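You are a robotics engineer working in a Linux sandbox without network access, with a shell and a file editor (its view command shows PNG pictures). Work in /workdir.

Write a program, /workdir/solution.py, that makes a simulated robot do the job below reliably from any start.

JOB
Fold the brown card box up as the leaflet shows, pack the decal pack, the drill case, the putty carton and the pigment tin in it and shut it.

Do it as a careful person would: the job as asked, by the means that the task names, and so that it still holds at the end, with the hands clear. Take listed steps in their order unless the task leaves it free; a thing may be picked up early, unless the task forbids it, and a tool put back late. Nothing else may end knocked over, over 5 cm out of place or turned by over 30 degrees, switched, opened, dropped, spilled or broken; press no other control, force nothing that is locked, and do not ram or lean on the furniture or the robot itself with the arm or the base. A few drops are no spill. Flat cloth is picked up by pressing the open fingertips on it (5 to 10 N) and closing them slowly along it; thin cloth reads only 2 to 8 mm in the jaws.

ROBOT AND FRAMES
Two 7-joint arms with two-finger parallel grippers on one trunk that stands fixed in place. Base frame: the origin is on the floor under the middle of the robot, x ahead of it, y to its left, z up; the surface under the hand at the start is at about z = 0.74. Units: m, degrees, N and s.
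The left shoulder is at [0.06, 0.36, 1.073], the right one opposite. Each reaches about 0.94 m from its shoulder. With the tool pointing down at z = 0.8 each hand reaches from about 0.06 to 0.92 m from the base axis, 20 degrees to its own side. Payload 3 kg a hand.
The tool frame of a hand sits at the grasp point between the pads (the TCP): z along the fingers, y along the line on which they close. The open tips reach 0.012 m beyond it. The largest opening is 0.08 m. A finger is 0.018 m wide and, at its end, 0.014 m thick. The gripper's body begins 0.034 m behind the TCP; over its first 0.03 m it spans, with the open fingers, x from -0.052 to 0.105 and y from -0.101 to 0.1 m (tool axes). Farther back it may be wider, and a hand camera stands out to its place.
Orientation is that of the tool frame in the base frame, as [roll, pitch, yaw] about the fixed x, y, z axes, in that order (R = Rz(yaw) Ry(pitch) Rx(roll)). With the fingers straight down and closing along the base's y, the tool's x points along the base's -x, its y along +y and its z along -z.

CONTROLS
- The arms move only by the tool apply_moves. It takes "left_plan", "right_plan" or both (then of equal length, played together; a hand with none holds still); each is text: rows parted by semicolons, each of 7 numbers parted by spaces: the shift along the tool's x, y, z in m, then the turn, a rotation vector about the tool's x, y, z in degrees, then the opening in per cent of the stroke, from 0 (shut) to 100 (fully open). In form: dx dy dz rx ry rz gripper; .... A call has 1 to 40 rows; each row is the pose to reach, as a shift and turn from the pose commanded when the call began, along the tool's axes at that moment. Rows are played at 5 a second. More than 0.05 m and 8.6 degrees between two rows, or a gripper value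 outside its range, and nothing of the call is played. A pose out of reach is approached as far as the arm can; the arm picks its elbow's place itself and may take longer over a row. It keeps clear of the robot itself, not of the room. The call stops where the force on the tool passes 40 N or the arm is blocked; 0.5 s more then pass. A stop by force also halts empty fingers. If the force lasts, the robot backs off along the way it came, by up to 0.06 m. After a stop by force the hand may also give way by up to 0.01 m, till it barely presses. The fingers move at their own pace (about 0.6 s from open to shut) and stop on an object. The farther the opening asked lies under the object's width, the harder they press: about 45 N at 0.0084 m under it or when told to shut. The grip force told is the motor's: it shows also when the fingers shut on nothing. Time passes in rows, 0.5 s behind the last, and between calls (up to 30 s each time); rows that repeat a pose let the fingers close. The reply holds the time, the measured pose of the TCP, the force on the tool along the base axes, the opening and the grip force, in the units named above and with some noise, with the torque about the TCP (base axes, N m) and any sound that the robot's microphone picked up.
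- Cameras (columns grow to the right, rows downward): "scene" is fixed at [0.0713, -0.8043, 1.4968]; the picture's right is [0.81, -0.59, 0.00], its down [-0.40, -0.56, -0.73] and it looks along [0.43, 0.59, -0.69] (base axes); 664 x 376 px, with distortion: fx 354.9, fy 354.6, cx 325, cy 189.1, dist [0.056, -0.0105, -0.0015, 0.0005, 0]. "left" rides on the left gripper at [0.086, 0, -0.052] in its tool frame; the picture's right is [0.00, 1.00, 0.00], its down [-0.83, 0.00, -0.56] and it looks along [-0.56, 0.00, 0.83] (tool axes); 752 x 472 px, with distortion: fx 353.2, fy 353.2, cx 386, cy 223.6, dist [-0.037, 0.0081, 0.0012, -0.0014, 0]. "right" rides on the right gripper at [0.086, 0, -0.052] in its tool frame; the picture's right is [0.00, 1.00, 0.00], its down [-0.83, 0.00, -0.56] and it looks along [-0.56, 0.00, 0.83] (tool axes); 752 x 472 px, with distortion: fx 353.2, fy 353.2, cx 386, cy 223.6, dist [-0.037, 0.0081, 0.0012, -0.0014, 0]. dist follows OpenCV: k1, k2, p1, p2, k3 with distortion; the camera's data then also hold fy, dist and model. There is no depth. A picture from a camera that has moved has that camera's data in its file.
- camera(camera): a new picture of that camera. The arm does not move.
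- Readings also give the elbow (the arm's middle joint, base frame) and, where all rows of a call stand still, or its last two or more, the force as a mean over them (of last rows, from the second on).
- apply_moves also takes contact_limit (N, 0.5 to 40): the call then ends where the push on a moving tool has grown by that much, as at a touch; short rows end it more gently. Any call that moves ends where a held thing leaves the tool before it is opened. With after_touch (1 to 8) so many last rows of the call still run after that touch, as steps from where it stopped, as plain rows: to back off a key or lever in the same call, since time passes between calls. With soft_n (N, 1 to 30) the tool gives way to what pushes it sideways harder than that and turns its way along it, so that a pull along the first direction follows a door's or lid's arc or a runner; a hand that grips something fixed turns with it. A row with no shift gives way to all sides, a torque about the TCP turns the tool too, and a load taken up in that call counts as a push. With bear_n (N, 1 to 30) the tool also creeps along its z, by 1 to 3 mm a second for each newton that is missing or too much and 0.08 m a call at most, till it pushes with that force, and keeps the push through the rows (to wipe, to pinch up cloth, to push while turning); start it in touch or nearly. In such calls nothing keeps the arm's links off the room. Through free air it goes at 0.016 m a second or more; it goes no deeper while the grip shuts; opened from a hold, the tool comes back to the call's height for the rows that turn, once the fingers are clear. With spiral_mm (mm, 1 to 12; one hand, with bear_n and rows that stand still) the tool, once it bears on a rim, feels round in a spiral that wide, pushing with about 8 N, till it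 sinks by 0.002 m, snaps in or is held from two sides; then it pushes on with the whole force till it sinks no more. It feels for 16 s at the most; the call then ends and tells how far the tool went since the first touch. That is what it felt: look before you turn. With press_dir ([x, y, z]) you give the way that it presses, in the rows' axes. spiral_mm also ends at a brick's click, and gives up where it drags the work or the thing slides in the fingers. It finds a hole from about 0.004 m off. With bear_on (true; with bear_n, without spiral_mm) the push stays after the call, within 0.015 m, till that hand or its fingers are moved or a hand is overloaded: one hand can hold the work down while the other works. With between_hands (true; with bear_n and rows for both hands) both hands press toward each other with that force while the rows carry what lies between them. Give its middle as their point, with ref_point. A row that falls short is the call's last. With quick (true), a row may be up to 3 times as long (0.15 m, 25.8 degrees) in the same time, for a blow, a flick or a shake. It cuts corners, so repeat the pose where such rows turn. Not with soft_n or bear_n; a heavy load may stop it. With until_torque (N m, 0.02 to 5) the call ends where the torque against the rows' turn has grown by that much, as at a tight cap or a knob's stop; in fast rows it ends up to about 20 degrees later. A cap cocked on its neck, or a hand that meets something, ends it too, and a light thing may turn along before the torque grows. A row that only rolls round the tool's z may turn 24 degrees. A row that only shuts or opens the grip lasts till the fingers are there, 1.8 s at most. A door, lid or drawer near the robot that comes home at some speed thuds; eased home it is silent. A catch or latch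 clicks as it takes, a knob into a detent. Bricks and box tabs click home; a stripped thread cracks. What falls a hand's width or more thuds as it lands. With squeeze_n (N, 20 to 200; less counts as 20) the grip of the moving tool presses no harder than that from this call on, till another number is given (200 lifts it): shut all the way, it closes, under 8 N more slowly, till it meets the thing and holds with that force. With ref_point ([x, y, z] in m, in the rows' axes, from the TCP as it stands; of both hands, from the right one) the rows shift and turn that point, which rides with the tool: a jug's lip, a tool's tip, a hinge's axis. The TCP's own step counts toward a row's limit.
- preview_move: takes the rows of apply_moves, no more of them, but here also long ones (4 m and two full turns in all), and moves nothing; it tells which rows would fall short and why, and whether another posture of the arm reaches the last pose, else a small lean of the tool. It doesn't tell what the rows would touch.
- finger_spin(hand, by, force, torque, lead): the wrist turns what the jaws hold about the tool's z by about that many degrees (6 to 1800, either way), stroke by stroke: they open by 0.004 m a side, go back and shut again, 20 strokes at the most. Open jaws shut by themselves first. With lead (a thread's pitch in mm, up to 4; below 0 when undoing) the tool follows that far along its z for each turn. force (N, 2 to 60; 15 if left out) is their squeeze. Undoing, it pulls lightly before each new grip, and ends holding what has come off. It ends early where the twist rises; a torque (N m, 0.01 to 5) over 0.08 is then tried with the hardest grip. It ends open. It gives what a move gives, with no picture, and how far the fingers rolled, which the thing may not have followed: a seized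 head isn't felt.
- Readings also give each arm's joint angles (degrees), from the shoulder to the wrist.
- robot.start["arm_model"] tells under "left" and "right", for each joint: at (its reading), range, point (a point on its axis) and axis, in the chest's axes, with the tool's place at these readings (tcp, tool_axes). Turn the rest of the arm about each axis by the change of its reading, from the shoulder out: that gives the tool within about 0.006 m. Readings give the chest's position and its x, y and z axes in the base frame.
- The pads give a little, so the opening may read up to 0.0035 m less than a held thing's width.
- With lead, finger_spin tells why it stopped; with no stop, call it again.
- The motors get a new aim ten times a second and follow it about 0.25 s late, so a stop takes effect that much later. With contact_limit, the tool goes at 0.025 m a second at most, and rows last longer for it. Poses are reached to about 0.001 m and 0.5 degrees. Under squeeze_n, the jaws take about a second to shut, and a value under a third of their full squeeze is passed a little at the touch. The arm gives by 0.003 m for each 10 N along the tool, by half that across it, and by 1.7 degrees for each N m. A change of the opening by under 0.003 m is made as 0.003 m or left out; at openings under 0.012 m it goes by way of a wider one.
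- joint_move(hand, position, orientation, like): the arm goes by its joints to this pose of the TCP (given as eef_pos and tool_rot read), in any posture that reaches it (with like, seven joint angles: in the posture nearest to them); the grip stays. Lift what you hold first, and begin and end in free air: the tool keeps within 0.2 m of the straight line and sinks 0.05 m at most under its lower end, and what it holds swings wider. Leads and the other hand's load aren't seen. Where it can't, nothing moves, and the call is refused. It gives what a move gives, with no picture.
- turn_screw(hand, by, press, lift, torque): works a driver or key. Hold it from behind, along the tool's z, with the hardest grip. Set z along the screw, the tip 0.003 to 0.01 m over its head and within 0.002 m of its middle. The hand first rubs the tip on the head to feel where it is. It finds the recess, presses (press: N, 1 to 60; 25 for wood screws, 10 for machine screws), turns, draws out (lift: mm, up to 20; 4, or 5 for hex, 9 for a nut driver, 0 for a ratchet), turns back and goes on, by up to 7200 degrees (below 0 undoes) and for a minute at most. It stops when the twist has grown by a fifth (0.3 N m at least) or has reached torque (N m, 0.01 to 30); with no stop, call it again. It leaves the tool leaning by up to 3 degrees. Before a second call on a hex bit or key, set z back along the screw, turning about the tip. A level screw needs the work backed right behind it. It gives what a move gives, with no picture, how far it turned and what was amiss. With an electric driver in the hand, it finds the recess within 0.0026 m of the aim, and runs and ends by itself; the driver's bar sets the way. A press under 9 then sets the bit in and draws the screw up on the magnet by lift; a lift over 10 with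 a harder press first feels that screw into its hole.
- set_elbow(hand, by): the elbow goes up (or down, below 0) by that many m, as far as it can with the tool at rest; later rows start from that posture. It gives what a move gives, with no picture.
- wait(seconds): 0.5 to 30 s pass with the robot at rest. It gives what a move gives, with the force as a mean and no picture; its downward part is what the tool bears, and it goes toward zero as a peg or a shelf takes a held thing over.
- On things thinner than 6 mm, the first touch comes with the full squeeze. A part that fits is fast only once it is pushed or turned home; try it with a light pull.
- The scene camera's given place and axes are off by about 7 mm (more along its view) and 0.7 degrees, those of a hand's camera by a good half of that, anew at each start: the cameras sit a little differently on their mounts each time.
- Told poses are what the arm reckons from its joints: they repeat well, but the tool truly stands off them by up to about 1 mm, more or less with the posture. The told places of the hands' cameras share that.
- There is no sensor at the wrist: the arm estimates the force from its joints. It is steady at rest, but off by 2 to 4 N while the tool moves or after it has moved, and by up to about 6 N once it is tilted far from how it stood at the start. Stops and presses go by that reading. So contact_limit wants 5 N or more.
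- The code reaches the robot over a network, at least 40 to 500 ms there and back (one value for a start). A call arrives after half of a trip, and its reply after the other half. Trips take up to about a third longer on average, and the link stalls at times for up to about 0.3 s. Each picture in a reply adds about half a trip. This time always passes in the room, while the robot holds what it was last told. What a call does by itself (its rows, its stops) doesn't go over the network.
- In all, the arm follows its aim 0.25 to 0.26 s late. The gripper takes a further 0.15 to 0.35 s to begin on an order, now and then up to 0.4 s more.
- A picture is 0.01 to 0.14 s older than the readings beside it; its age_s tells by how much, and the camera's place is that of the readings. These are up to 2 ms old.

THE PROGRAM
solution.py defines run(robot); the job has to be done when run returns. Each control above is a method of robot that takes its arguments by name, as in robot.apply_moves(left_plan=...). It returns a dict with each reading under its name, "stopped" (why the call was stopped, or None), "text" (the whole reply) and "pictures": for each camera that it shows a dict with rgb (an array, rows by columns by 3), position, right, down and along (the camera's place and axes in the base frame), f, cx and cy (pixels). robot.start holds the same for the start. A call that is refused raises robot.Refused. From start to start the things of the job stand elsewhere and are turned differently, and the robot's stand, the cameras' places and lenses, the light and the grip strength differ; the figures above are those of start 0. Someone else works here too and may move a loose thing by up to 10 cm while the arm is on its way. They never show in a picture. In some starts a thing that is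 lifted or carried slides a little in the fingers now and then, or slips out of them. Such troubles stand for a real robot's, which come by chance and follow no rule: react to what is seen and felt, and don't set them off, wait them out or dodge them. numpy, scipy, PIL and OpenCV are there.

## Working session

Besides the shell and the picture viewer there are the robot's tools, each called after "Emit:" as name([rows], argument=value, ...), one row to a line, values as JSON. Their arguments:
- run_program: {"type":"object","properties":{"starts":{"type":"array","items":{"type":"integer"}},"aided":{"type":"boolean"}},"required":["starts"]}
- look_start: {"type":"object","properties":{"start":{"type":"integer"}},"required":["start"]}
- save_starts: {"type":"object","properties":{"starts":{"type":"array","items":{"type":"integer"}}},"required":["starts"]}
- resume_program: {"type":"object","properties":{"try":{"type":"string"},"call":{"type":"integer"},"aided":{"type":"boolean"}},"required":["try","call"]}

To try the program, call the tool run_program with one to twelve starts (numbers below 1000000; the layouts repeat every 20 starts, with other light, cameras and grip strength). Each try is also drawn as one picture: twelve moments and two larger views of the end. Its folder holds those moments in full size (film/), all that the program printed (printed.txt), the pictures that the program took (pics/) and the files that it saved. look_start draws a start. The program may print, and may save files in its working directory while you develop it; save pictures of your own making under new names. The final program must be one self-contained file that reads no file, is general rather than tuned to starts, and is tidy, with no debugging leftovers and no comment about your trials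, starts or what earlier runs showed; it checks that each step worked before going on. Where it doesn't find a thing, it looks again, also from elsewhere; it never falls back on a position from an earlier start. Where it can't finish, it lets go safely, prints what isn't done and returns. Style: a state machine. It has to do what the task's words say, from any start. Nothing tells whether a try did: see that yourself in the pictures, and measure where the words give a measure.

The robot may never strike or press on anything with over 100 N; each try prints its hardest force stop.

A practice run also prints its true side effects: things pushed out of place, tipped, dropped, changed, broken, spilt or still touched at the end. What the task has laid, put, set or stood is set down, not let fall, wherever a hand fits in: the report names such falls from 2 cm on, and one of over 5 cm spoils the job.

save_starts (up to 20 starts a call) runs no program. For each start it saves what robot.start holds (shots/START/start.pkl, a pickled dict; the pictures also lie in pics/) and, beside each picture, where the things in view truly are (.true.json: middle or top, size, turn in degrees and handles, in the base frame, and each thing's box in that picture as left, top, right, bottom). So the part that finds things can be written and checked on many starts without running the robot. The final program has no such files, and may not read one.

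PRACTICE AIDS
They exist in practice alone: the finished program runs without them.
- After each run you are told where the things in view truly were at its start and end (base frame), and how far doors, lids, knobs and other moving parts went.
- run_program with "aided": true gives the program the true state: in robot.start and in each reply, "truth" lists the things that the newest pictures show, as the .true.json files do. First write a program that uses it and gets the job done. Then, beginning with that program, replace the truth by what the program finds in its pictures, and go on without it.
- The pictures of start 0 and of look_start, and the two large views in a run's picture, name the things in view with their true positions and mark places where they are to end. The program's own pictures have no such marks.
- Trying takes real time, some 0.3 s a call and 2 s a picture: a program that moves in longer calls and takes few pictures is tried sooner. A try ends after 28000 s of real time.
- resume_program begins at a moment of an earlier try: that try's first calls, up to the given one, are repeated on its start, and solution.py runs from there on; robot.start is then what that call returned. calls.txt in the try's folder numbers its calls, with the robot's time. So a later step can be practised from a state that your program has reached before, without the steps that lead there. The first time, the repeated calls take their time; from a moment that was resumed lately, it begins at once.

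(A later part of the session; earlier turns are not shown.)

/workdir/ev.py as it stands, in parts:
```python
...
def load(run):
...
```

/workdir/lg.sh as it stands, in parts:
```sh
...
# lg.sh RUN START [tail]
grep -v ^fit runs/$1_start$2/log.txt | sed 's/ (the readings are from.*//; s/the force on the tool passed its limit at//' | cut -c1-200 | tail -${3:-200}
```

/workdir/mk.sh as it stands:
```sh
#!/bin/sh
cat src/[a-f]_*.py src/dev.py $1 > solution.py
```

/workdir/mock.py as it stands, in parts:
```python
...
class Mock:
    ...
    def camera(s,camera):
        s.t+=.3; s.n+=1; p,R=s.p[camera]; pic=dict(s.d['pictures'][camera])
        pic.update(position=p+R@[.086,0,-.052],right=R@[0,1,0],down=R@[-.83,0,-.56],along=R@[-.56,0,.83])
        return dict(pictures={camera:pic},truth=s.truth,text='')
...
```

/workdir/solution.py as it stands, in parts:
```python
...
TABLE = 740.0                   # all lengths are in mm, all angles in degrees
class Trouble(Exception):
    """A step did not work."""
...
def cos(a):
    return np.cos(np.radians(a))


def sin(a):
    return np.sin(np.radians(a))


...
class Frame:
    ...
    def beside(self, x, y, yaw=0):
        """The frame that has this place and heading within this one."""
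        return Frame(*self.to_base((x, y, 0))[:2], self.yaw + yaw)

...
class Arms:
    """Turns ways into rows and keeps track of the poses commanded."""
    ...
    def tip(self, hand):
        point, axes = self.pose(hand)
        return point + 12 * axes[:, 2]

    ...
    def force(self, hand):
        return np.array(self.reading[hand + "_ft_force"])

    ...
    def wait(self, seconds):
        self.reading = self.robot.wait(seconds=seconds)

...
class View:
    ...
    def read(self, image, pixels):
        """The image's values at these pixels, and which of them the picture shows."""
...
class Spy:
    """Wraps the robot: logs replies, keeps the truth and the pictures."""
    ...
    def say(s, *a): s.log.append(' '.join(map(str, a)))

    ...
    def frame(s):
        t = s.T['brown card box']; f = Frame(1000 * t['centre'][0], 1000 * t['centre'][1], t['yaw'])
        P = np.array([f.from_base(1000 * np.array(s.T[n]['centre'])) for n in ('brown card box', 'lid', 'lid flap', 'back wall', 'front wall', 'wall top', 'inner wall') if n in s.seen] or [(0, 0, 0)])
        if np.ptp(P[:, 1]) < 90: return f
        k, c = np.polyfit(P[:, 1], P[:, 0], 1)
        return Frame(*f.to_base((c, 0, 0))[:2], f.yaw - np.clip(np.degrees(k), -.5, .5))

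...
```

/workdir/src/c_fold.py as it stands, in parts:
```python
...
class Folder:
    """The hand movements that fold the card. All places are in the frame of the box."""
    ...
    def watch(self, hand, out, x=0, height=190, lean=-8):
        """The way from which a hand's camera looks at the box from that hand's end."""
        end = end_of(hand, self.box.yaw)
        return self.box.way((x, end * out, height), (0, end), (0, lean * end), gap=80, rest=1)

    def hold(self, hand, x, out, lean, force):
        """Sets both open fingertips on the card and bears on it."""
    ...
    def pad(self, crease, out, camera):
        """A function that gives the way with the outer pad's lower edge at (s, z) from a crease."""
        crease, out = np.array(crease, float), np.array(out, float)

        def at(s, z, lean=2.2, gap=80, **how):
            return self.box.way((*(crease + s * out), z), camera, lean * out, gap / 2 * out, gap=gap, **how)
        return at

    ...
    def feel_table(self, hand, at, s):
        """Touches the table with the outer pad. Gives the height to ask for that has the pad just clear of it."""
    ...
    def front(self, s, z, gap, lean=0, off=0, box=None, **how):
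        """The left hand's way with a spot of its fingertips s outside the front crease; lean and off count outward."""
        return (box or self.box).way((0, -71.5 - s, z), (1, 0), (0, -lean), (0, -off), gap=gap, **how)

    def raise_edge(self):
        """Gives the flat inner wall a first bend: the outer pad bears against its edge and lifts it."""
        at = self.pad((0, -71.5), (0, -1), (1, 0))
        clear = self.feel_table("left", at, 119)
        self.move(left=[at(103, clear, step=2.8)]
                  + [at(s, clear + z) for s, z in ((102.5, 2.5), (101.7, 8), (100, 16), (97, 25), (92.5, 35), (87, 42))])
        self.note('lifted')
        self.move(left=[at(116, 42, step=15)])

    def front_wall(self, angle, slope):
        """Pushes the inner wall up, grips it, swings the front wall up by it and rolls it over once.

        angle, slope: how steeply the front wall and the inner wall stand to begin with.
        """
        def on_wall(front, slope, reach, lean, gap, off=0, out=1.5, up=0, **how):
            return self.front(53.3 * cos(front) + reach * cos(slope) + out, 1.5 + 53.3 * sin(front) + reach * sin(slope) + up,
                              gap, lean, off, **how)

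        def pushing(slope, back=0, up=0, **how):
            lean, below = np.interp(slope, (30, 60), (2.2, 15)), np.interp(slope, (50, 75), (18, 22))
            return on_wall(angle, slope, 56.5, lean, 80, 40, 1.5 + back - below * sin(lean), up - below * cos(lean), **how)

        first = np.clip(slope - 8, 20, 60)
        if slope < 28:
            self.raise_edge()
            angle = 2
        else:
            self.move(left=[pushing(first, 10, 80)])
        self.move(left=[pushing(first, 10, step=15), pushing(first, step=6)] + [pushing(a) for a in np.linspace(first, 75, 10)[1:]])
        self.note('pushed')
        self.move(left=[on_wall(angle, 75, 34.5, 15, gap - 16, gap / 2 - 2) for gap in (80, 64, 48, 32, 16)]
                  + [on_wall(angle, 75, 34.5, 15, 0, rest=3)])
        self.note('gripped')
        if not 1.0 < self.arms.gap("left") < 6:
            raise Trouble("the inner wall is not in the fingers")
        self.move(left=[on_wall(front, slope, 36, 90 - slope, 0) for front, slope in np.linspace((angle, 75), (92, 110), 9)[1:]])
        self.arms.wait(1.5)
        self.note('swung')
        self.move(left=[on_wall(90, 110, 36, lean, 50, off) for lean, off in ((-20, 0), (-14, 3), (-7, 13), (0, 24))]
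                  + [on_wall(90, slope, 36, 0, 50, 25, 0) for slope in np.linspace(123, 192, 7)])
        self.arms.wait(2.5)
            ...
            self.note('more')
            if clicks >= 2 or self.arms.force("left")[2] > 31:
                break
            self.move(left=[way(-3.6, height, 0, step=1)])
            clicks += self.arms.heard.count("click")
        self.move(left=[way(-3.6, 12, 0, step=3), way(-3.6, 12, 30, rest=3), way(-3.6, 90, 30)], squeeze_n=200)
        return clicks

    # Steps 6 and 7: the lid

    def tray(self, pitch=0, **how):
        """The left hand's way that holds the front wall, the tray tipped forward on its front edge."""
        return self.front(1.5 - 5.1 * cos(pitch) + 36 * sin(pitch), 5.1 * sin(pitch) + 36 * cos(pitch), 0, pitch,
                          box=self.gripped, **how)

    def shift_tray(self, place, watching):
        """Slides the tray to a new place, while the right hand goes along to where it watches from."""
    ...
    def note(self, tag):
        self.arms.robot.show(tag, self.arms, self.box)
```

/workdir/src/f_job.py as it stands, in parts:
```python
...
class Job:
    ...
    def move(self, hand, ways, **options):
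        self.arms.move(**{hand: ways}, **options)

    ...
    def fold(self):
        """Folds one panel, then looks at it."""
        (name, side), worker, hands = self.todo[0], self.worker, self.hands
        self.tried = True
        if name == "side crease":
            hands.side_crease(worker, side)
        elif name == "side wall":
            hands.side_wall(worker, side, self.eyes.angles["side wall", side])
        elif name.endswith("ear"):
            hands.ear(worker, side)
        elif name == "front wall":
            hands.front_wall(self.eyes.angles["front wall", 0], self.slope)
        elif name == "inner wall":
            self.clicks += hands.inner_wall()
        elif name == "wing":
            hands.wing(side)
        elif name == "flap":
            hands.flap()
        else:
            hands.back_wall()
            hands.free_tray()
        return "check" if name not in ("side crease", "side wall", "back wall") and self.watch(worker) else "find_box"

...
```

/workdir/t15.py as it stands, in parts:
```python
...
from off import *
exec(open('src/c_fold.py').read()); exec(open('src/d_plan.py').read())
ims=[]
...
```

```bash
cd /workdir && for s in 40 45 64 59; do echo "=== $s"; grep -v ^fit runs/077_start$s/log.txt | sed 's/ (the readings are from.*//; s/the force on the tool passed its limit at//' | awk '/== fold \[\(.front wall/{f=1} /== fold \[\(.wing/{f=0} f' | head -24 | cut -c1-190; done
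```

```text
=== 40
== fold [('front wall', 0)] [ 425 -229  185]
#129 280s lag 0.1 table 1.1 l[-1 -150 3] g80 F[4 0 9]
#131 284s lifted l[-1 -121 46] g80 F[1 -6 3] r[1 199 5] g80 F[-2 5 18] T=27 I=21 | box [-0.3 2.8 0.1] 
#133 288s pushed l[-1 -97 47] g80 F[1 -3 1] F=12 I=33
#134 291s gripped l[1 -131 37] g3 F[0 9 1] r[1 195 5] g80 F[0 -1 18] F=4 T=37 I=29 | box [0.4 4.7 0.4] 2
#136 295s swung l[-1 -61 89] g3 F[0 -3 1] F=83 T=16 I=8 B=3 | box [-0.7 4.8 0.2] 3
#138 301s rolled l[0 -10 54] g50 F[2 -1 13] ef+=96 ef-=98 F=91 T=70 I=33 B=-0
#141 306s fold seen l[0 -76 190] g80 F[2 1 -1] F=50 T=36 I=16 | box [-0.3 -1. 0.2] 
  misread T 53/36 I -1/16
== fold [('inner wall', 0)] [ 426 -235  185]
#142 316s down l[0 -62 15] g42 F[2 4 3] S-=90 ef+=90 ef-=90 F=89 T=97 I=51
#143 319s shut l[-1 -69 16] g9 F[2 1 6] T=70 I=110
#144 321s more l[-1 -69 16] g9 F[5 -3 14]
#145 322s more l[-1 -68 16] g9 F[6 -5 20]
#146 324s more T=74 I=106
#147 324s more l[-1 -68 15] g9 F[6 -6 25] T=79 I=101
   >> 148 ['heard: click, click']
#151 332s fold seen l[0 -70 191] g80 F[1 0 1]
#152 341s tray l[0 -69 35] g9 F[1 0 0]
#155 344s grip seen l[0 -68 35] g9 F[1 1 1] r[0 251 160] g80 F[-1 0 -2] S+=89 | box [-0.2 0.6 0.2] 
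=== 45
== fold [('front wall', 0)] [ 494 -219  191]
#117 288s lag 0.3 table 0.8 l[0 -151 3] g80 F[2 -1 8]
#119 292s lifted l[-1 -121 45] g80 F[-1 -8 3] r[0 199 5] g80 F[-1 6 17] T=29 I=20 | box [0.3 2.2 0.1] 
#121 297s pushed l[-1 -98 49] g80 F[-1 -6 6] T=53
#122 299s gripped l[0 -134 37] g3 F[0 3 2] F=2 T=57 I=14 | box [0.7 1. 0.2] 
#124 304s swung l[-1 -61 88] g3 F[-1 -2 1] r[0 197 5] g80 F[0 3 17] F=87 T=22 I=2
#126 310s rolled l[0 -11 51] g50 F[-1 1 8] S-=91 ef+=91 ef-=93 T=92 I=18
#129 316s fold seen l[0 -72 189] g80 F[-1 -1 -1] F=48 T=51 I=8 | box [0.3 -2. 0.4] 
== fold [('inner wall', 0)] [ 494 -221  191]
#130 328s down l[0 -61 16] g42 F[1 2 5] ef-=91 F=90 T=98 I=48
#131 331s shut l[0 -69 18] g9 F[1 -4 8] T=72 I=108 | box [-0.3 -0.8 0.3] 
#132 333s more l[0 -69 18] g9 F[3 -5 16]
#133 335s more l[0 -69 17] g9 F[5 -8 21] T=74 I=106
#134 336s more T=78 I=102
   >> 135 ['heard: click, click']
#135 337s more l[0 -69 16] g9 F[6 -11 25]
#138 343s fold seen l[0 -70 191] g80 F[1 -1 0] I=100
  misread T 74/79 I 86/100
#139 353s tray l[1 -69 36] g9 F[1 -3 3] T=80
#141 356s grip seen r[1 250 160] g80 F[2 0 0] S-=89
=== 64
== fold [('front wall', 0)] [ 488 -176  189]
#141 302s lag 0.1 table 0.8 l[0 -151 3] g80 F[1 -3 7]
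#143 306s lifted l[-1 -122 45] g80 F[-2 -9 3] r[1 199 5] g80 F[0 3 21] F=2 T=26 I=18 | box [-3.3 3. 0. ] 
#145 310s pushed l[-1 -99 52] g80 F[2 -9 11] F=-0 T=39 I=34 | box [-4. 5.1 -0.2] 
#146 313s gripped l[0 -133 38] g3 F[-2 3 0] F=3 T=45 I=25 | box [-3.7 4. -0.1] 
#148 317s swung l[0 -61 88] g3 F[-2 -5 0] F=85 T=19 I=7
#150 323s rolled l[0 -10 51] g50 F[-2 0 7] S+=90 S-=90 ef+=91 ef-=90 T=86 I=29
#153 328s fold seen l[1 -73 189] g79 F[0 -2 0] F=46 T=47 I=14 | box [-3.1 1.2 -0. ] 
  misread T 56/47 I 5/14
== fold [('inner wall', 0)] [ 489 -179  189]
#154 340s down l[0 -60 16] g43 F[-1 2 3] F=89 T=97 I=50
#155 342s shut l[-1 -66 17] g9 F[-1 0 5] T=73 I=108 | box [-3.9 2.4 -0.1] 
#156 345s more l[-1 -66 16] g9 F[1 -3 12]
#157 346s more l[-1 -66 16] g9 F[3 -6 19]
#158 347s more
#159 348s more l[-2 -66 16] g9 F[2 -6 24] T=76 I=104
   >> 160 ['heard: click, click']
#163 355s fold seen l[0 -71 191] g80 F[-1 0 0] T=80 I=100 | box [-2.9 0.9 0.1] 
#164 362s tray l[1 -68 36] g9 F[1 -2 -1]
#167 367s grip seen l[2 -67 36] g9 F[0 -2 1] r[1 251 161] g80 F[1 -1 0] | box [-1.7 1. 0.4] 
=== 59
== fold [('front wall', 0)] [ 514 -233  184]
#113 258s lag -0.3 table 0.3 l[0 -151 2] g80 F[1 0 6]
#115 262s lifted l[0 -118 45] g80 F[0 -1 -1] r[0 199 5] g80 F[0 6 18] | box [0.1 3.9 -0.1] 
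#117 266s pushed l[0 -96 47] g80 F[0 -2 -1]
#118 269s gripped l[0 -135 36] g0 F[1 2 -1]
!! the inner wall is not in the fingers
#118 269s trouble
== back_off [('front wall', 0)] [ 514 -233  184]
#124 280s find_box seen l[-1 -73 190] g80 F[0 1 0] r[-2 188 170] g80 F[0 0 0] | box [0.2 0.4 0. ] 
!! not made ('front wall', 0) 0 {'F': 0, 'T': 0, 'I': 0, 'S-': 86, 'S+': 89}
#129 294s hold seen l[-1 -70 190] g80 F[1 1 1] r[0 196 5] g80 F[-3 -1 22]
== fold [('front wall', 0)] [ 513 -235  184]
#131 300s lag 0.5 table 0.0 l[-1 -150 2] g80 F[0 0 7]
#133 304s lifted l[-2 -121 44] g80 F[-1 -9 3] r[0 199 5] g80 F[-4 5 21] T=28 I=19 | box [0.2 3.4 -0.1] 
#135 308s pushed l[0 -97 47] g80 F[0 -3 1] F=8 T=20 I=16 B=4 L=2 | box [-0.2 3.5 -0.3] 7
#136 311s gripped l[1 -130 37] g9 F[-1 11 1] r[1 198 5] g80 F[-2 1 22] F=10 T=17 I=19 | box [1.2 2.4 -0. ] 6
!! the inner wall is not in the fingers
#136 311s trouble | box [1.2 2.4 -0. ] 6
== back_off [('front wall', 0)] [ 513 -235  184]
#142 323s find_box seen l[-2 -71 190] g80 F[1 -1 -1] r[-3 189 169] g80 F[0 1 0] T=11 I=9 B=-0 L=0 | box [0. 0.6 0. ] 
  misread F 4/10 T 31/11 I 0/9
!! not made ('front wall', 0) 0 {'F': 4, 'T': 31, 'I': 0, 'S-': 86, 'S+': 88}
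#146 337s hold seen l[0 -70 190] g80 F[-1 0 -1] r[-1 196 5] g80 F[-2 0 19]
== fold [('front wall', 0)] [ 510 -236  184]
```

```bash
cd /workdir && ls runs/077_start43; sed -n '135,146p' runs/077_start43/calls.txt | cut -c1-260; grep -h -A1 ' down ' runs/0[5-7]*/log.txt | grep shut | cut -c1-120
```

```text
calls.txt
film
film.png
log.txt
pics
printed.txt
solution.py
views.pkl
135 365.4 s apply_moves
136 365.9 s camera
137 377.8 s apply_moves
138 380.5 s apply_moves
139 383.2 s apply_moves
140 384.8 s apply_moves
141 386.1 s apply_moves
142 387.4 s apply_moves
143 388.7 s apply_moves
144 391.9 s apply_moves
145 393.0 s apply_moves
146 395.7 s apply_moves
#278 597s shut l[1 -68 17] g9 F[2 -4 8] ef+=90 ef-=90 T=70 I=110
#144 380s shut l[1 -67 17] g9 F[0 -3 9] ef+=90 ef-=90 T=72 I=109
#130 265s shut l[0 -65 16] g17 F[-1 2 4] ef+=90 ef-=90 T=78 I=90
#126 307s shut l[1 -68 17] g9 F[1 -1 5] ef+=90 ef-=90 T=71 I=109
#121 268s shut l[-1 -66 17] g13 F[0 0 8] ef+=90 ef-=90 T=70 I=104
#207 421s shut l[0 -68 14] g0 F[0 0 -1] T=29
#217 444s shut l[0 -68 13] g0 F[0 1 -1]
#227 468s shut l[1 -68 14] g0 F[0 1 -1]
#237 491s shut l[0 -69 14] g0 F[0 0 0]
#247 514s shut l[0 -68 14] g0 F[1 1 -1]
#129 280s shut l[0 -68 17] g9 F[3 -3 6] ef+=90 ef-=90 T=71 I=109
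#150 429s shut l[-1 -67 17] g9 F[-1 2 7] r[1 197 5] g80 F[1 2 20] ef+=90 ef-=90 T=71 I=109 B=-0 | box [1.1 2. -0.3] 
#143 319s shut l[-1 -69 16] g9 F[2 1 6] T=70 I=110
#138 380s shut l[-1 -65 16] g20 F[1 1 2] T=85 I=80
#131 331s shut l[0 -69 18] g9 F[1 -4 8] T=72 I=108 | box [-0.3 -0.8 0.3] 
#143 319s shut l[-2 -69 15] g9 F[-2 -1 4] F=91 T=57
#155 400s shut l[2 -60 17] g42 F[-1 16 1] r[0 192 5] g80 F[-2 -7 23] T=11 I=120 B=-7 L=5 | box [2.6 -4.1 0.6] 2
#155 342s shut l[-1 -66 17] g9 F[-1 0 5] T=73 I=108 | box [-3.9 2.4 -0.1] 
```

```bash
cd /workdir && grep -l -E 'shut l\[.*\] g1[37]' runs/0[5-7]*/log.txt; grep -h -B2 -A9 -E 'shut l\[.*\] g1[37]' runs/0[5-7]*/log.txt | cut -c1-150; python3 - <<'E'
import pickle,glob
for d in sorted(glob.glob('runs/07[0-7]_start*/views.pkl')):
    try: P=pickle.load(open(d,'rb'))
    except Exception as e: continue
    f=[(round(p['state']['left_finger_force']),round(1000*p['state']['left_finger_gap'])) for p in P if p['state'] and p['state']['left_finger_force']>3]
    print(d,f[:8])
E
```

```text
runs/072_start20/log.txt
runs/072_start31/log.txt
== fold [('inner wall', 0)]
#129 263s down l[0 -60 16] g43 F[-2 1 4] r[0 196 5] g80 F[-2 1 22] F=90 T=98 I=50
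#130 265s shut l[0 -65 16] g17 F[-1 2 4] ef+=90 ef-=90 T=78 I=90
#131 268s more l[0 -67 16] g13 F[2 -7 15] T=69 I=105
#132 269s more l[0 -69 15] g9 F[4 -12 20] I=110
#133 270s more l[0 -69 15] g9 F[5 -13 23] T=72
#134 271s more T=75 I=105
   >> 136 ['heard: click, click']
#138 278s fold l[0 -70 190] g80 F[0 -2 0] T=79 I=100
#139 283s tray l[0 -68 36] g9 F[-1 0 1]
#142 287s grip l[0 -69 36] g10 F[0 0 2] r[-1 251 160] g80 F[1 0 0]
== fold [('wing', 1)]
--
== fold [('inner wall', 0)]
#120 266s down l[-1 -59 17] g43 F[1 3 6] r[1 196 5] g80 F[-1 2 24] S-=91 ef+=92 ef-=92 F=90 T=98 I=48
#121 268s shut l[-1 -66 17] g13 F[0 0 8] ef+=90 ef-=90 T=70 I=104
#122 271s more l[-1 -68 16] g9 F[4 -7 17] T=74 I=106
#123 272s more l[-1 -68 16] g9 F[6 -9 23] T=78 I=102
   >> 124 ['heard: click, click']
#124 273s more
#127 279s fold l[0 -70 190] g80 F[0 0 1] I=100
#128 285s tray l[0 -69 37] g9 F[-1 0 3]
#131 290s grip l[0 -68 37] g9 F[0 1 2] r[0 250 160] g80 F[-1 1 0]
== fold [('wing', 1)]
#135 305s held r[47 216 6] g27 F[3 1 17] w+=172 | box [-1.6 -0.9 0.7] 
runs/070_start21/views.pkl [(28, 10), (28, 10), (28, 10), (28, 10), (28, 38), (28, 35), (28, 37), (28, 25)]
runs/070_start33/views.pkl [(41, 9), (41, 9), (41, 9), (41, 9), (27, 38), (27, 35), (24, 37), (27, 25)]
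runs/070_start38/views.pkl []
runs/071_start20/views.pkl []
runs/071_start21/views.pkl []
runs/071_start23/views.pkl []
runs/071_start33/views.pkl []
runs/071_start38/views.pkl []
runs/072_start20/views.pkl [(23, 10), (23, 10), (23, 10), (23, 10), (23, 10), (23, 10), (23, 10), (23, 10)]
runs/072_start23/views.pkl [(36, 9), (36, 9), (35, 9), (35, 9), (36, 9)]
runs/072_start29/views.pkl []
runs/072_start31/views.pkl [(32, 9), (32, 9), (32, 9), (32, 9), (32, 38), (32, 35), (32, 37), (32, 25)]
runs/072_start38/views.pkl []
runs/072_start39/views.pkl [(32, 9), (32, 9), (32, 9), (32, 9), (32, 38)]
runs/073_start42/views.pkl [(40, 9), (40, 9), (40, 9), (40, 9), (40, 9), (40, 9), (40, 9), (27, 39)]
runs/073_start44/views.pkl []
runs/077_start40/views.pkl [(38, 9), (38, 9), (38, 9), (38, 9), (38, 9), (26, 38), (29, 35), (28, 37)]
runs/077_start43/views.pkl []
runs/077_start45/views.pkl [(38, 9), (38, 9), (38, 9), (38, 9), (27, 38), (29, 35), (28, 37), (30, 25)]
runs/077_start46/views.pkl []
runs/077_start49/views.pkl []
runs/077_start58/views.pkl []
runs/077_start59/views.pkl []
runs/077_start64/views.pkl [(43, 9), (43, 9), (43, 9), (43, 9), (25, 38), (27, 35), (26, 37), (28, 25)]
```

```bash
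cd /workdir && cp -r src src_077 && python3 - <<'E'
import re
p='src/c_fold.py'; s=open(p).read()
a=s.index('    def raise_edge(self):'); b=s.index('    # Steps 6 and 7: the lid')
new='''    def raise_edge(self):
        """Gives the flat inner wall a first bend: the outer pad bears against its edge and lifts it."""
        at = self.pad((0, -71.5), (0, -1), (1, 0))
        clear = self.feel_table("left", at, 119)
        self.move(left=[at(102.5, clear, step=2.8)]
                  + [at(s, clear + z) for s, z in ((102, 2.5), (101.2, 8), (99.5, 16), (96.5, 25), (92, 35), (86.5, 42))])
        self.note('lifted')
        self.move(left=[at(116, 42, step=15)])

    def front_wall(self, angle, slope):
        """Pushes the inner wall up, grips it, swings the front wall up by it and rolls it over once.

        angle, slope: how steeply the front wall and the inner wall stand to begin with.
        The pad's arcs widen as they go: that draws the bend into the crease next to the front wall.
        """
        def on_wall(front, slope, reach, lean, gap, off=0, out=0, up=0, **how):
            return self.front(53.3 * cos(front) + reach * cos(slope) + out, 1.5 + 53.3 * sin(front) + reach * sin(slope) + up,
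                              gap, lean, off, **how)

        def pushing(slope, reach, back=0, up=0, **how):
            lean = np.interp(slope, (30, 70), (2.2, 10))
            return on_wall(angle, slope, reach, lean, 80, 40, back - 3.5 - 11 * sin(lean), up - 11 * cos(lean), **how)

        if slope < 12:
            self.raise_edge()
            angle, slope = 0, 14
        else:
            slope = min(slope, 70)
            self.move(left=[pushing(slope, 56, 14, 80)])
        self.move(left=[pushing(slope, 56, 14, step=15), pushing(slope, 56, step=6)]
                  + [pushing(*pose) for pose in np.linspace((slope, 56), (82, 61), 11)[1:]])
        self.note('pushed')
        self.move(left=[on_wall(angle, 80, 27, 10, 80, 40, 4, step=12)]
                  + [on_wall(angle, 80, 27, 10, gap - 16, gap / 2 - 2, -1) for gap in (80, 64, 48, 32, 16)]
                  + [on_wall(angle, 80, 27, 10, 0, 0, -1, rest=3)])
        self.note('gripped')
        if not 1.0 < self.arms.gap("left") < 6:
            raise Trouble("the inner wall is not in the fingers")
        self.move(left=[on_wall(front, slope, 28, 90 - slope, 0) for front, slope in np.linspace((angle, 80), (92, 112), 9)[1:]])
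        self.arms.wait(1.5)
        self.note('swung')
        self.move(left=[on_wall(90, 112, 28, lean, 50, off) for lean, off in ((-22, 0), (-15, 3), (-7, 13), (0, 24))]
                  + [on_wall(90, slope, reach, 0, 50, 25) for slope, reach in np.linspace((124, 29), (194, 42), 8)])
        self.arms.wait(2.5)
        self.note('rolled')
        self.move(left=[self.front(s, z, 50, 0, 25, step=15) for s, z in ((-32, 72), (-13, 98), (40, 115))])

    def inner_wall(self, slope):
        """Rolls the inner wall down inside, pinches it to the front wall and presses its tabs home. Gives the clicks heard."""
        way = self.front
        if slope < 128:
            self.move(left=[way(72, 115, 46), way(72, 84, 46)]
                      + [way(s, z, 46, step=14) for s, z in ((38, 85), (13, 79), (-4, 68))]
                      + [way(-11, 56, 46, step=8), way(-16, 44, 52, step=7)])
        else:
            self.move(left=[way(62, 90, 56, 32, 28), way(58, 33, 56, 32, 28, step=25), way(30, 36, 56, 32, 28, step=14),
                            way(4, 42, 56, 32, 28, step=9), way(4, 41, 48, 15, 24), way(6, 38, 49, 0, 24.5)])
        self.note('over')
        self.move(left=[way(-16, 32, 54, step=7), way(-14, 22, 50, step=5), way(-10, 14, 42, step=5, rest=2)])
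        self.note('down')
        for gap in (42, 30, 30):
            # Leaning outward, the inner pad lifts the wall, whose tabs drag on the floor.
            self.move(left=[way(-9, 14, gap, -4, rest=1), way(-8, 14, 0, -4, rest=2), way(-6, 14, 0, 2), way(-4.5, 14, 0, 8, rest=2),
                            way(-3.6, 14, 0, rest=2)], squeeze_n=200)
            self.note('shut')
            if self.arms.gap("left") < 11.5:
                break
        clicks = self.arms.heard.count("click")
        self.move(left=[way(-3.6, 14, 0, rest=4), way(-3.6, 10, 0, step=1)], squeeze_n=20)
        clicks += self.arms.heard.count("click")
        for height in (7, 5.5, 4, 2.5):
            self.note('more')
            if clicks >= 2 or self.arms.force("left")[2] > 31:
                break
            self.move(left=[way(-3.6, height, 0, step=1)])
            clicks += self.arms.heard.count("click")
        gap = 30 if clicks else 80
        self.move(left=[way(-3.6, 12, 0, step=3), way(-3.6, 14, gap, rest=3), way(-3.6, 100, gap, step=25)], squeeze_n=200)
        return clicks

'''
s=s[:a]+new+s[b:]
open(p,'w').write(s)
p='src/f_job.py'; s=open(p).read()
s=s.replace("self.clicks += hands.inner_wall()","self.clicks += hands.inner_wall(self.slope)")
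open(p,'w').write(s)
E
cat > e28.py <<'E'

OFF = (0, 0, 0)
def run(robot):
    spy = Spy(robot); arms = Arms(spy); h = Folder(arms)
    spy.camera(camera='left'); spy.camera(camera='right')
    h.box = spy.frame().beside(*OFF); h.note('start')
    get = lambda: [spy.T.get(n, {}).get('now', 0) for n in ('front wall', 'wall top', 'inner wall')]
    try:
        F, T, I = get()
        if F < 33:
            h.front_wall(F, F + T + I); h.move(left=[h.watch('left', 70)]); spy.camera(camera='left'); h.box = spy.frame().beside(*OFF); h.note('rest')
        if arms.tip('right')[2] > TABLE + 50:
            h.hold('right', 0, 205, 15, 21); h.box = spy.frame().beside(*OFF)
        spy.say('clicks', h.inner_wall(sum(get())), arms.reading['left_finger_force']); h.note('inner')
    except Trouble as e: spy.say('!!', e); h.note('trouble')
    finally: print('\n'.join(l[:150] for l in spy.log))
E
./mk.sh e28.py; python3 lint.py solution.py | grep -v 'unused local\|in top'; for s in 43 49 58 59; do grep -m1 -B1 "== fold \[('front wall" runs/077_start$s/log.txt | cut -c1-80; done
```

```text
unused globals ['Job', '_', 'outline_of', 'run']
unused method Job run
unused method Spy save
unread attrs []
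longest line 211 lines 1741
#122 325s fold seen l[-39 -70 190] g80 F[0 0 0] ef-=95
== fold [('front wall', 0)] [ 492 -224  191]
#127 272s fold seen l[-40 -70 190] g80 F[0 0 1] ef-=94
== fold [('front wall', 0)] [ 435 -180  179]
#116 281s fold seen l[-40 -70 190] g80 F[0 0 0] ef-=95
== fold [('front wall', 0)] [ 566 -180  185]
  misread ef- 99/95
== fold [('front wall', 0)] [ 514 -233  184]
```

Emit:
resume_program(try="runs/077_start49", call=127, aided=true)

```text
start 49: the program ran to its end; ended at 289 s after 9 calls; force stops 1, the hardest at 40 N; side effects: swap box inner is still touched; swap box lid is still touched; picture: runs/078_start49/film.png
truly, at the start (base frame, m): brown card box middle [0.402, -0.03, 0.741], turned -156.0 degrees; decal pack middle [0.448, 0.274, 0.756], turned 166.0 degrees; brown card box inside top [0.402, -0.032, 0.743], turned -156.0 degrees; drill case middle [0.42, 0.345, 0.756], turned 175.0 degrees; putty carton middle [0.426, 0.209, 0.757], turned 173.0 degrees; pigment tin middle [0.494, 0.387, 0.757], turned 170.0 degrees; supplies board middle [0.442, 0.3, 0.744], turned 170.0 degrees; box leaflet middle [0.745, -0.15, 0.873], turned -99.0 degrees; brown card box left side middle [0.509, 0.018, 0.741], turned to -0.0 degrees (shut 90.0, open 0.0); brown card box left back ear middle [0.549, -0.071, 0.741], turned to 0.0 degrees (shut 90.0, open 0.0); brown card box left front ear middle [0.469, 0.107, 0.741], turned to -0.0 degrees (shut 90.0, open 0.0); brown card box left lid wing middle [0.579, -0.164, 0.741], turned to 0.0 degrees (shut 90.0, open 0.0); brown card box back wall middle [0.442, -0.12, 0.741], turned to -0.0 degrees (shut 90.0, open 0.0); brown card box front wall middle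 [0.361, 0.06, 0.741], turned to -0.0 degrees (shut 90.0, open 0.0); folded blue t-shirt middle [0.687, 0.49, 0.771], turned -89.0 degrees; brown card box inner wall middle [0.337, 0.114, 0.741], turned to -0.0 degrees (shut 90.0, open 0.0)
truly, at the end (base frame, m): brown card box middle [0.438, -0.191, 0.742], turned -180.0 degrees; brown card box inside top [0.438, -0.192, 0.743], turned -180.0 degrees; putty carton middle [0.426, 0.21, 0.757], turned 173.0 degrees; brown card box inner wall middle [0.437, -0.059, 0.779], turned to 10.1 degrees (shut 90.0, open 0.0); brown card box lid middle [0.438, -0.382, 0.741], turned to 0.0 degrees (shut 90.0, open 0.0); brown card box wall top middle [0.437, -0.065, 0.75], turned to 65.8 degrees (shut 90.0, open 0.0); brown card box front wall middle [0.437, -0.092, 0.744], turned to 4.3 degrees (shut 90.0, open 0.0); brown card box lid flap middle [0.439, -0.47, 0.742], turned to 0.7 degrees (shut 90.0, open 0.0); brown card box right front ear middle [0.375, -0.124, 0.769], turned to 93.1 degrees (shut 90.0, open 0.0); brown card box left front ear middle [0.502, -0.124, 0.771], turned to 93.9 degrees (shut 90.0, open 0.0); brown card box back wall middle [0.438, -0.289, 0.741], turned to 0.3 degrees (shut 90.0, open 0.0); brown card box right lid wing middle [0.332, -0.385, 0.742], turned to 1.1 degrees (shut 90.0, open 0.0); brown card box left lid wing middle [0.545, -0.385, 0.742], turned to 0.4 degrees (shut 90.0, open 0.0); brown card box right back ear middle [0.375, -0.257, 0.769], turned to 93.1 degrees (shut 90.0, open 0.0); brown card box left back ear middle [0.502, -0.257, 0.77], turned to 92.4 degrees (shut 90.0, open 0.0); brown card box right side middle [0.346, -0.191, 0.769], turned to 88.9 degrees (shut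 90.0, open 0.0)
truly, parts that move: brown card box left side turns from 90 (shut) to 0 (open) degrees: -0 at the start, -0 to 149 on the way, 86.1 at the end; brown card box left back ear turns from 90 (shut) to 0 (open) degrees: 0 at the start, -29.9 to 161.3 on the way, 92.4 at the end; brown card box left front ear turns from 90 (shut) to 0 (open) degrees: -0 at the start, -29.6 to 163 on the way, 93.9 at the end; brown card box left lid wing turns from 90 (shut) to 0 (open) degrees: 0 at the start, 0 to 0.4 on the way, 0.4 at the end; brown card box back wall turns from 90 (shut) to 0 (open) degrees: -0 at the start, -0.3 to 0.3 on the way, 0.3 at the end; brown card box front wall turns from 90 (shut) to 0 (open) degrees: -0 at the start, -0.2 to 6.6 on the way, 4.3 at the end; brown card box inner wall turns from 90 (shut) to 0 (open) degrees: -0 at the start, -0 to 19.8 on the way, 10.1 at the end; brown card box wall top turns from 90 (shut) to 0 (open) degrees: -0 at the start, -0.7 to 65.8 on the way, 65.8 at the end
#2 272s start l[-40 -70 190] g80 F[0 0 1] r[1 195 5] g80 F[-3 -3 22] S-=86 eb+=93 eb-=93 ef+=93 ef-=94 | box [0. 0. 0.] 
#4 278s lag 1.1 table 0.9 l[-1 -151 2] g80 F[1 0 9]
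#6 282s lifted l[-2 -121 45] g80 F[-5 -8 4] r[2 198 5] g80 F[-2 5 20] T=29 I=20 | box [-0.8 3. -0.4] 
#8 286s pushed l[-1 -89 59] g80 F[0 -4 3] F=7 T=59
   >> 9 ['stopped in row 8 (right hand): the force on the tool passed its limit at 40 N (the readings are from after the stop); the commande']
!! a move ended early (stopped in row 8 (right hand): the force on the tool passed its limit at 40 N (the readings are from after the stop))
#9 288s trouble l[-2 -120 30] g3 F[-1 1 1] r[1 199 6] g80 F[1 -1 1] F=4 T=66 I=10 | box [-2.6 10. 0.2]
```

Emit:
resume_program(try="runs/077_start43", call=122, aided=true)

```text
start 43: the program ran to its end; ended at 392 s after 26 calls; force stops 0; side effects: swap box lid is still touched; picture: runs/079_start43/film.png
truly, at the start (base frame, m): brown card box middle [0.437, -0.297, 0.741], turned -8.0 degrees; decal pack middle [0.392, 0.14, 0.756], turned 168.0 degrees; brown card box inside top [0.437, -0.295, 0.743], turned -8.0 degrees; drill case middle [0.362, 0.209, 0.756], turned 177.0 degrees; putty carton middle [0.373, 0.074, 0.757], turned 175.0 degrees; pigment tin middle [0.434, 0.254, 0.757], turned 172.0 degrees; brown card box right back ear middle [0.568, -0.218, 0.741], turned to 0.0 degrees (shut 90.0, open 0.0); brown card box right side middle [0.553, -0.314, 0.741], turned to -0.0 degrees (shut 90.0, open 0.0); brown card box right lid wing middle [0.571, -0.121, 0.741], turned to 0.0 degrees (shut 90.0, open 0.0); brown card box back wall middle [0.451, -0.2, 0.741], turned to -0.0 degrees (shut 90.0, open 0.0); box leaflet middle [0.8, -0.192, 0.873], turned -82.0 degrees; brown card box lid middle [0.465, -0.108, 0.741], turned to 0.0 degrees (shut 90.0, open 0.0); brown card box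 right front ear middle [0.539, -0.411, 0.741], turned to -0.0 degrees (shut 90.0, open 0.0); folded blue t-shirt middle [0.687, 0.341, 0.771], turned -89.0 degrees; brown card box front wall middle [0.422, -0.394, 0.741], turned to -0.0 degrees (shut 90.0, open 0.0); supplies board middle [0.386, 0.165, 0.744], turned 172.0 degrees
truly, at the end (base frame, m): brown card box middle [0.493, -0.225, 0.742], turned -168.0 degrees; brown card box inside top [0.494, -0.227, 0.743], turned -168.0 degrees; brown card box lid middle [0.532, -0.413, 0.741], turned to 0.0 degrees (shut 90.0, open 0.0); brown card box wall top middle [0.479, -0.158, 0.795], turned to 77.7 degrees (shut 90.0, open 0.0); brown card box lid flap middle [0.551, -0.499, 0.741], turned to 0.1 degrees (shut 90.0, open 0.0); brown card box inner wall middle [0.48, -0.162, 0.77], turned to 101.3 degrees (shut 90.0, open 0.0); brown card box front wall middle [0.479, -0.155, 0.768], turned to 89.6 degrees (shut 90.0, open 0.0); brown card box right front ear middle [0.418, -0.171, 0.769], turned to 89.6 degrees (shut 90.0, open 0.0); brown card box left front ear middle [0.541, -0.146, 0.769], turned to 89.6 degrees (shut 90.0, open 0.0); brown card box back wall middle [0.513, -0.322, 0.741], turned to -0.0 degrees (shut 90.0, open 0.0); brown card box right lid wing middle [0.428, -0.438, 0.742], turned to 0.2 degrees (shut 90.0, open 0.0); brown card box left lid wing middle [0.638, -0.394, 0.742], turned to 0.5 degrees (shut 90.0, open 0.0); brown card box right side middle [0.403, -0.244, 0.768], turned to 89.0 degrees (shut 90.0, open 0.0); brown card box left side middle [0.584, -0.207, 0.768], turned to 88.7 degrees (shut 90.0, open 0.0); brown card box right back ear middle [0.446, -0.303, 0.769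], turned to 94.3 degrees (shut 90.0, open 0.0); brown card box left back ear middle [0.568, -0.278, 0.769], turned to 93.4 degrees (shut 90.0, open 0.0)
truly, parts that move: brown card box right back ear turns from 90 (shut) to 0 (open) degrees: 0 at the start, -35.9 to 162.4 on the way, 94.3 at the end; brown card box right side turns from 90 (shut) to 0 (open) degrees: -0 at the start, -0 to 150.6 on the way, 89 at the end; brown card box right lid wing turns from 90 (shut) to 0 (open) degrees: 0 at the start, 0 to 0.2 on the way, 0.2 at the end; brown card box back wall turns from 90 (shut) to 0 (open) degrees: -0 at the start, -0.6 to 1.9 on the way, -0 at the end; brown card box lid turns from 90 (shut) to 0 (open) degrees: 0 at the start, -0.2 to 0.5 on the way, 0 at the end; brown card box right front ear turns from 90 (shut) to 0 (open) degrees: -0 at the start, -35.5 to 163.4 on the way, 89.6 at the end; brown card box front wall turns from 90 (shut) to 0 (open) degrees: -0 at the start, -0.2 to 90.8 on the way, 89.6 at the end; brown card box lid flap turns from 90 (shut) to 0 (open) degrees: 0 at the start, 0 to 0.1 on the way, 0.1 at the end
#2 326s start l[-40 -69 191] g80 F[0 0 -1] r[1 198 5] g80 F[-1 -3 18] S-=87 eb+=94 eb-=94 ef+=95 ef-=95 | box [0. 0. 0.] 
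#4 333s lag 0.5 table 0.8 l[0 -151 2] g80 F[-1 0 7]
#6 338s lifted l[-1 -122 45] g80 F[-1 -8 3] r[1 202 5] g80 F[0 5 17] T=26 I=21 | box [-0.7 3.1 -0.2] 
#8 343s pushed l[0 -90 58] g80 F[0 -5 0] F=6 T=57
#9 346s gripped l[0 -128 28] g3 F[1 2 -1] F=4 T=64 I=11
#11 351s swung l[0 -62 81] g3 F[-1 -4 2] F=87 T=23 I=1
#13 358s rolled l[0 -6 49] g51 F[-1 -4 10] S+=89 S-=89 F=91 T=90 I=21
#16 364s rest l[1 -72 190] g80 F[0 -1 -2] F=51 T=47 I=10 | box [0. 0. 0.] 
#17 371s over l[0 -55 45] g52 F[0 -2 3] ef+=92 ef-=91 F=90 T=90 I=18
#18 374s down l[0 -61 15] g43 F[-1 1 4] T=98 I=50
#19 377s shut l[0 -68 16] g12 F[3 -1 3] r[2 197 5] g80 F[0 0 17] ef+=90 T=69 I=106
#20 380s shut l[0 -69 14] g9 F[0 -2 0] T=75
#21 383s more l[0 -69 12] g9 F[2 -4 6]
#22 385s more l[0 -69 12] g9 F[3 -7 12]
#23 386s more
#24 387s more l[0 -69 12] g9 F[4 -10 19]
clicks 0 0.1
#26 392s inner l[0 -69 100] g80 F[0 1 -1] T=78 I=101
```

```bash
cd /workdir && python3 - <<'E'
p='src/c_fold.py'; s=open(p).read()
old=s[s.index('        self.move(left=[on_wall(angle, 80, 27, 10, 80, 40, 4, step=12)]'):s.index("        self.note('gripped')\n        if not 1.0 < self.arms.gap(\"left\") < 6:\n            raise Trouble(\"the inner")]
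new='''        self.move(left=[on_wall(angle, 80, 27, 10, gap, gap / 2, 3, step=12) for gap in range(80, 10, -10)]
                  + [on_wall(angle, 80, 27, 10, 12, 6, 3, rest=1), on_wall(angle, 80, 27, 10, 0, rest=3)])
'''
s=s.replace(old,new)
s=s.replace("for height in (7, 5.5, 4, 2.5):","for height in np.arange(6.5, -4, -1.6):")
s=s.replace('if clicks >= 2 or self.arms.force("left")[2] > 31:','if clicks >= 2 or self.arms.force("left")[2] > 30:')
open(p,'w').write(s)
E
./mk.sh e28.py; sed -n '/def front_wall/,/def tray/p' src/c_fold.py | head -40
```

```text
    def front_wall(self, angle, slope):
        """Pushes the inner wall up, grips it, swings the front wall up by it and rolls it over once.

        angle, slope: how steeply the front wall and the inner wall stand to begin with.
        The pad's arcs widen as they go: that draws the bend into the crease next to the front wall.
        """
        def on_wall(front, slope, reach, lean, gap, off=0, out=0, up=0, **how):
            return self.front(53.3 * cos(front) + reach * cos(slope) + out, 1.5 + 53.3 * sin(front) + reach * sin(slope) + up,
                              gap, lean, off, **how)

        def pushing(slope, reach, back=0, up=0, **how):
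            lean = np.interp(slope, (30, 70), (2.2, 10))
            return on_wall(angle, slope, reach, lean, 80, 40, back - 3.5 - 11 * sin(lean), up - 11 * cos(lean), **how)

        if slope < 12:
            self.raise_edge()
            angle, slope = 0, 14
        else:
            slope = min(slope, 70)
            self.move(left=[pushing(slope, 56, 14, 80)])
        self.move(left=[pushing(slope, 56, 14, step=15), pushing(slope, 56, step=6)]
                  + [pushing(*pose) for pose in np.linspace((slope, 56), (82, 61), 11)[1:]])
        self.note('pushed')
        self.move(left=[on_wall(angle, 80, 27, 10, gap, gap / 2, 3, step=12) for gap in range(80, 10, -10)]
                  + [on_wall(angle, 80, 27, 10, 12, 6, 3, rest=1), on_wall(angle, 80, 27, 10, 0, rest=3)])
        self.note('gripped')
        if not 1.0 < self.arms.gap("left") < 6:
            raise Trouble("the inner wall is not in the fingers")
        self.move(left=[on_wall(front, slope, 28, 90 - slope, 0) for front, slope in np.linspace((angle, 80), (92, 112), 9)[1:]])
        self.arms.wait(1.5)
        self.note('swung')
        self.move(left=[on_wall(90, 112, 28, lean, 50, off) for lean, off in ((-22, 0), (-15, 3), (-7, 13), (0, 24))]
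                  + [on_wall(90, slope, reach, 0, 50, 25) for slope, reach in np.linspace((124, 29), (194, 42), 8)])
        self.arms.wait(2.5)
        self.note('rolled')
        self.move(left=[self.front(s, z, 50, 0, 25, step=15) for s, z in ((-32, 72), (-13, 98), (40, 115))])

    def inner_wall(self, slope):
        """Rolls the inner wall down inside, pinches it to the front wall and presses its tabs home. Gives the clicks heard."""
        way = self.front
```

Emit:
resume_program(try="runs/077_start49", call=127, aided=true)

```text
start 49: the program ran to its end; ended at 315 s after 19 calls; force stops 1, the hardest at 40 N; side effects: swap box front is still touched; swap box inner is still touched; swap box lid is still touched; picture: runs/080_start49/film.png
truly, at the start (base frame, m): brown card box middle [0.402, -0.03, 0.741], turned -156.0 degrees; decal pack middle [0.448, 0.274, 0.756], turned 166.0 degrees; brown card box inside top [0.402, -0.032, 0.743], turned -156.0 degrees; drill case middle [0.42, 0.345, 0.756], turned 175.0 degrees; putty carton middle [0.426, 0.209, 0.757], turned 173.0 degrees; pigment tin middle [0.494, 0.387, 0.757], turned 170.0 degrees; supplies board middle [0.442, 0.3, 0.744], turned 170.0 degrees; box leaflet middle [0.745, -0.15, 0.873], turned -99.0 degrees; brown card box left side middle [0.509, 0.018, 0.741], turned to -0.0 degrees (shut 90.0, open 0.0); brown card box left back ear middle [0.549, -0.071, 0.741], turned to 0.0 degrees (shut 90.0, open 0.0); brown card box left front ear middle [0.469, 0.107, 0.741], turned to -0.0 degrees (shut 90.0, open 0.0); brown card box left lid wing middle [0.579, -0.164, 0.741], turned to 0.0 degrees (shut 90.0, open 0.0); brown card box back wall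 middle [0.442, -0.12, 0.741], turned to -0.0 degrees (shut 90.0, open 0.0); brown card box front wall middle [0.361, 0.06, 0.741], turned to -0.0 degrees (shut 90.0, open 0.0); folded blue t-shirt middle [0.687, 0.49, 0.771], turned -89.0 degrees; brown card box inner wall middle [0.337, 0.114, 0.741], turned to -0.0 degrees (shut 90.0, open 0.0)
truly, at the end (base frame, m): brown card box middle [0.436, -0.191, 0.742], turned 179.0 degrees; brown card box inside top [0.436, -0.192, 0.743], turned 179.0 degrees; putty carton middle [0.426, 0.21, 0.757], turned 173.0 degrees; brown card box front wall middle [0.436, -0.119, 0.769], turned to 90.4 degrees (shut 90.0, open 0.0); brown card box inner wall middle [0.436, -0.126, 0.772], turned to 110.2 degrees (shut 90.0, open 0.0); brown card box lid middle [0.434, -0.382, 0.741], turned to -0.0 degrees (shut 90.0, open 0.0); brown card box wall top middle [0.436, -0.123, 0.797], turned to 69.8 degrees (shut 90.0, open 0.0); brown card box left front ear middle [0.498, -0.123, 0.769], turned to 89.9 degrees (shut 90.0, open 0.0); brown card box right front ear middle [0.374, -0.122, 0.769], turned to 89.9 degrees (shut 90.0, open 0.0); brown card box lid flap middle [0.433, -0.47, 0.742], turned to 0.2 degrees (shut 90.0, open 0.0); brown card box back wall middle [0.435, -0.289, 0.741], turned to 0.4 degrees (shut 90.0, open 0.0); brown card box right lid wing middle [0.327, -0.384, 0.742], turned to 0.2 degrees (shut 90.0, open 0.0); brown card box left lid wing middle [0.541, -0.386, 0.742], turned to 0.2 degrees (shut 90.0, open 0.0); brown card box left side middle [0.527, -0.192, 0.769], turned to 90.1 degrees (shut 90.0, open 0.0); brown card box right side middle [0.344, -0.19, 0.769], turned to 90.4 degrees (shut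 90.0, open 0.0); brown card box right back ear middle [0.373, -0.257, 0.768], turned to 93.0 degrees (shut 90.0, open 0.0)
truly, parts that move: brown card box left side turns from 90 (shut) to 0 (open) degrees: -0 at the start, -0 to 90.5 on the way, 90.1 at the end; brown card box left back ear turns from 90 (shut) to 0 (open) degrees: 0 at the start, 0 to 92.7 on the way, 92.7 at the end; brown card box left front ear turns from 90 (shut) to 0 (open) degrees: -0 at the start, -0 to 96 on the way, 89.9 at the end; brown card box left lid wing turns from 90 (shut) to 0 (open) degrees: 0 at the start, 0 to 0.2 on the way, 0.2 at the end; brown card box back wall turns from 90 (shut) to 0 (open) degrees: -0 at the start, -0.2 to 2.9 on the way, 0.4 at the end; brown card box front wall turns from 90 (shut) to 0 (open) degrees: -0 at the start, -0.2 to 90.8 on the way, 90.4 at the end; brown card box inner wall turns from 90 (shut) to 0 (open) degrees: -0 at the start, -0 to 110.2 on the way, 110.2 at the end; brown card box lid turns from 90 (shut) to 0 (open) degrees: 0.2 at the start, 0 to 0.2 on the way, -0 at the end
#2 272s start l[-40 -70 190] g80 F[0 0 1] r[1 195 5] g80 F[-3 -3 22] S-=86 eb+=93 eb-=93 ef+=93 ef-=94 | box [0. 0. 0.] 
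#4 278s lag 0.4 table 1.0 l[-1 -151 3] g80 F[1 0 9]
#6 282s lifted l[-2 -121 45] g80 F[-4 -8 6] r[2 199 5] g80 F[-2 4 21] T=30 I=18 | box [-0.9 3. -0.5] 
#8 286s pushed l[-1 -90 59] g80 F[1 -4 4] F=6 T=60
#9 290s gripped l[0 -127 29] g3 F[-1 6 1] T=55 I=16
#11 294s swung l[0 -61 81] g3 F[0 -2 2] F=87 T=21 I=2 B=3 | box [-0.6 2. -0.5] 3
#13 300s rolled l[-1 -6 51] g51 F[3 -7 14] S+=90 S-=89 ef+=98 F=91 T=85 I=22 B=-0
#16 305s rest l[1 -72 190] g80 F[-1 -1 1] F=51 T=45 I=9 | box [0. 0. 0.] 
#17 311s over l[-1 -55 45] g52 F[-2 -1 3] ef+=94 F=91 T=90 I=18
#18 314s down l[-1 -60 16] g42 F[0 2 5] T=98 I=50
   >> 19 ['stopped in row 4 (right hand): the force on the tool passed its limit at 40 N (the readings are from after the stop); the commande']
!! a move ended early (stopped in row 4 (right hand): the force on the tool passed its limit at 40 N (the readings are from after the stop))
#19 315s trouble l[0 -61 16] g9 F[-1 -1 5] r[2 195 5] g80 F[0 -2 1] ef+=90 ef-=90 T=70 I=110 | box [0.3 8. 0. ]
```

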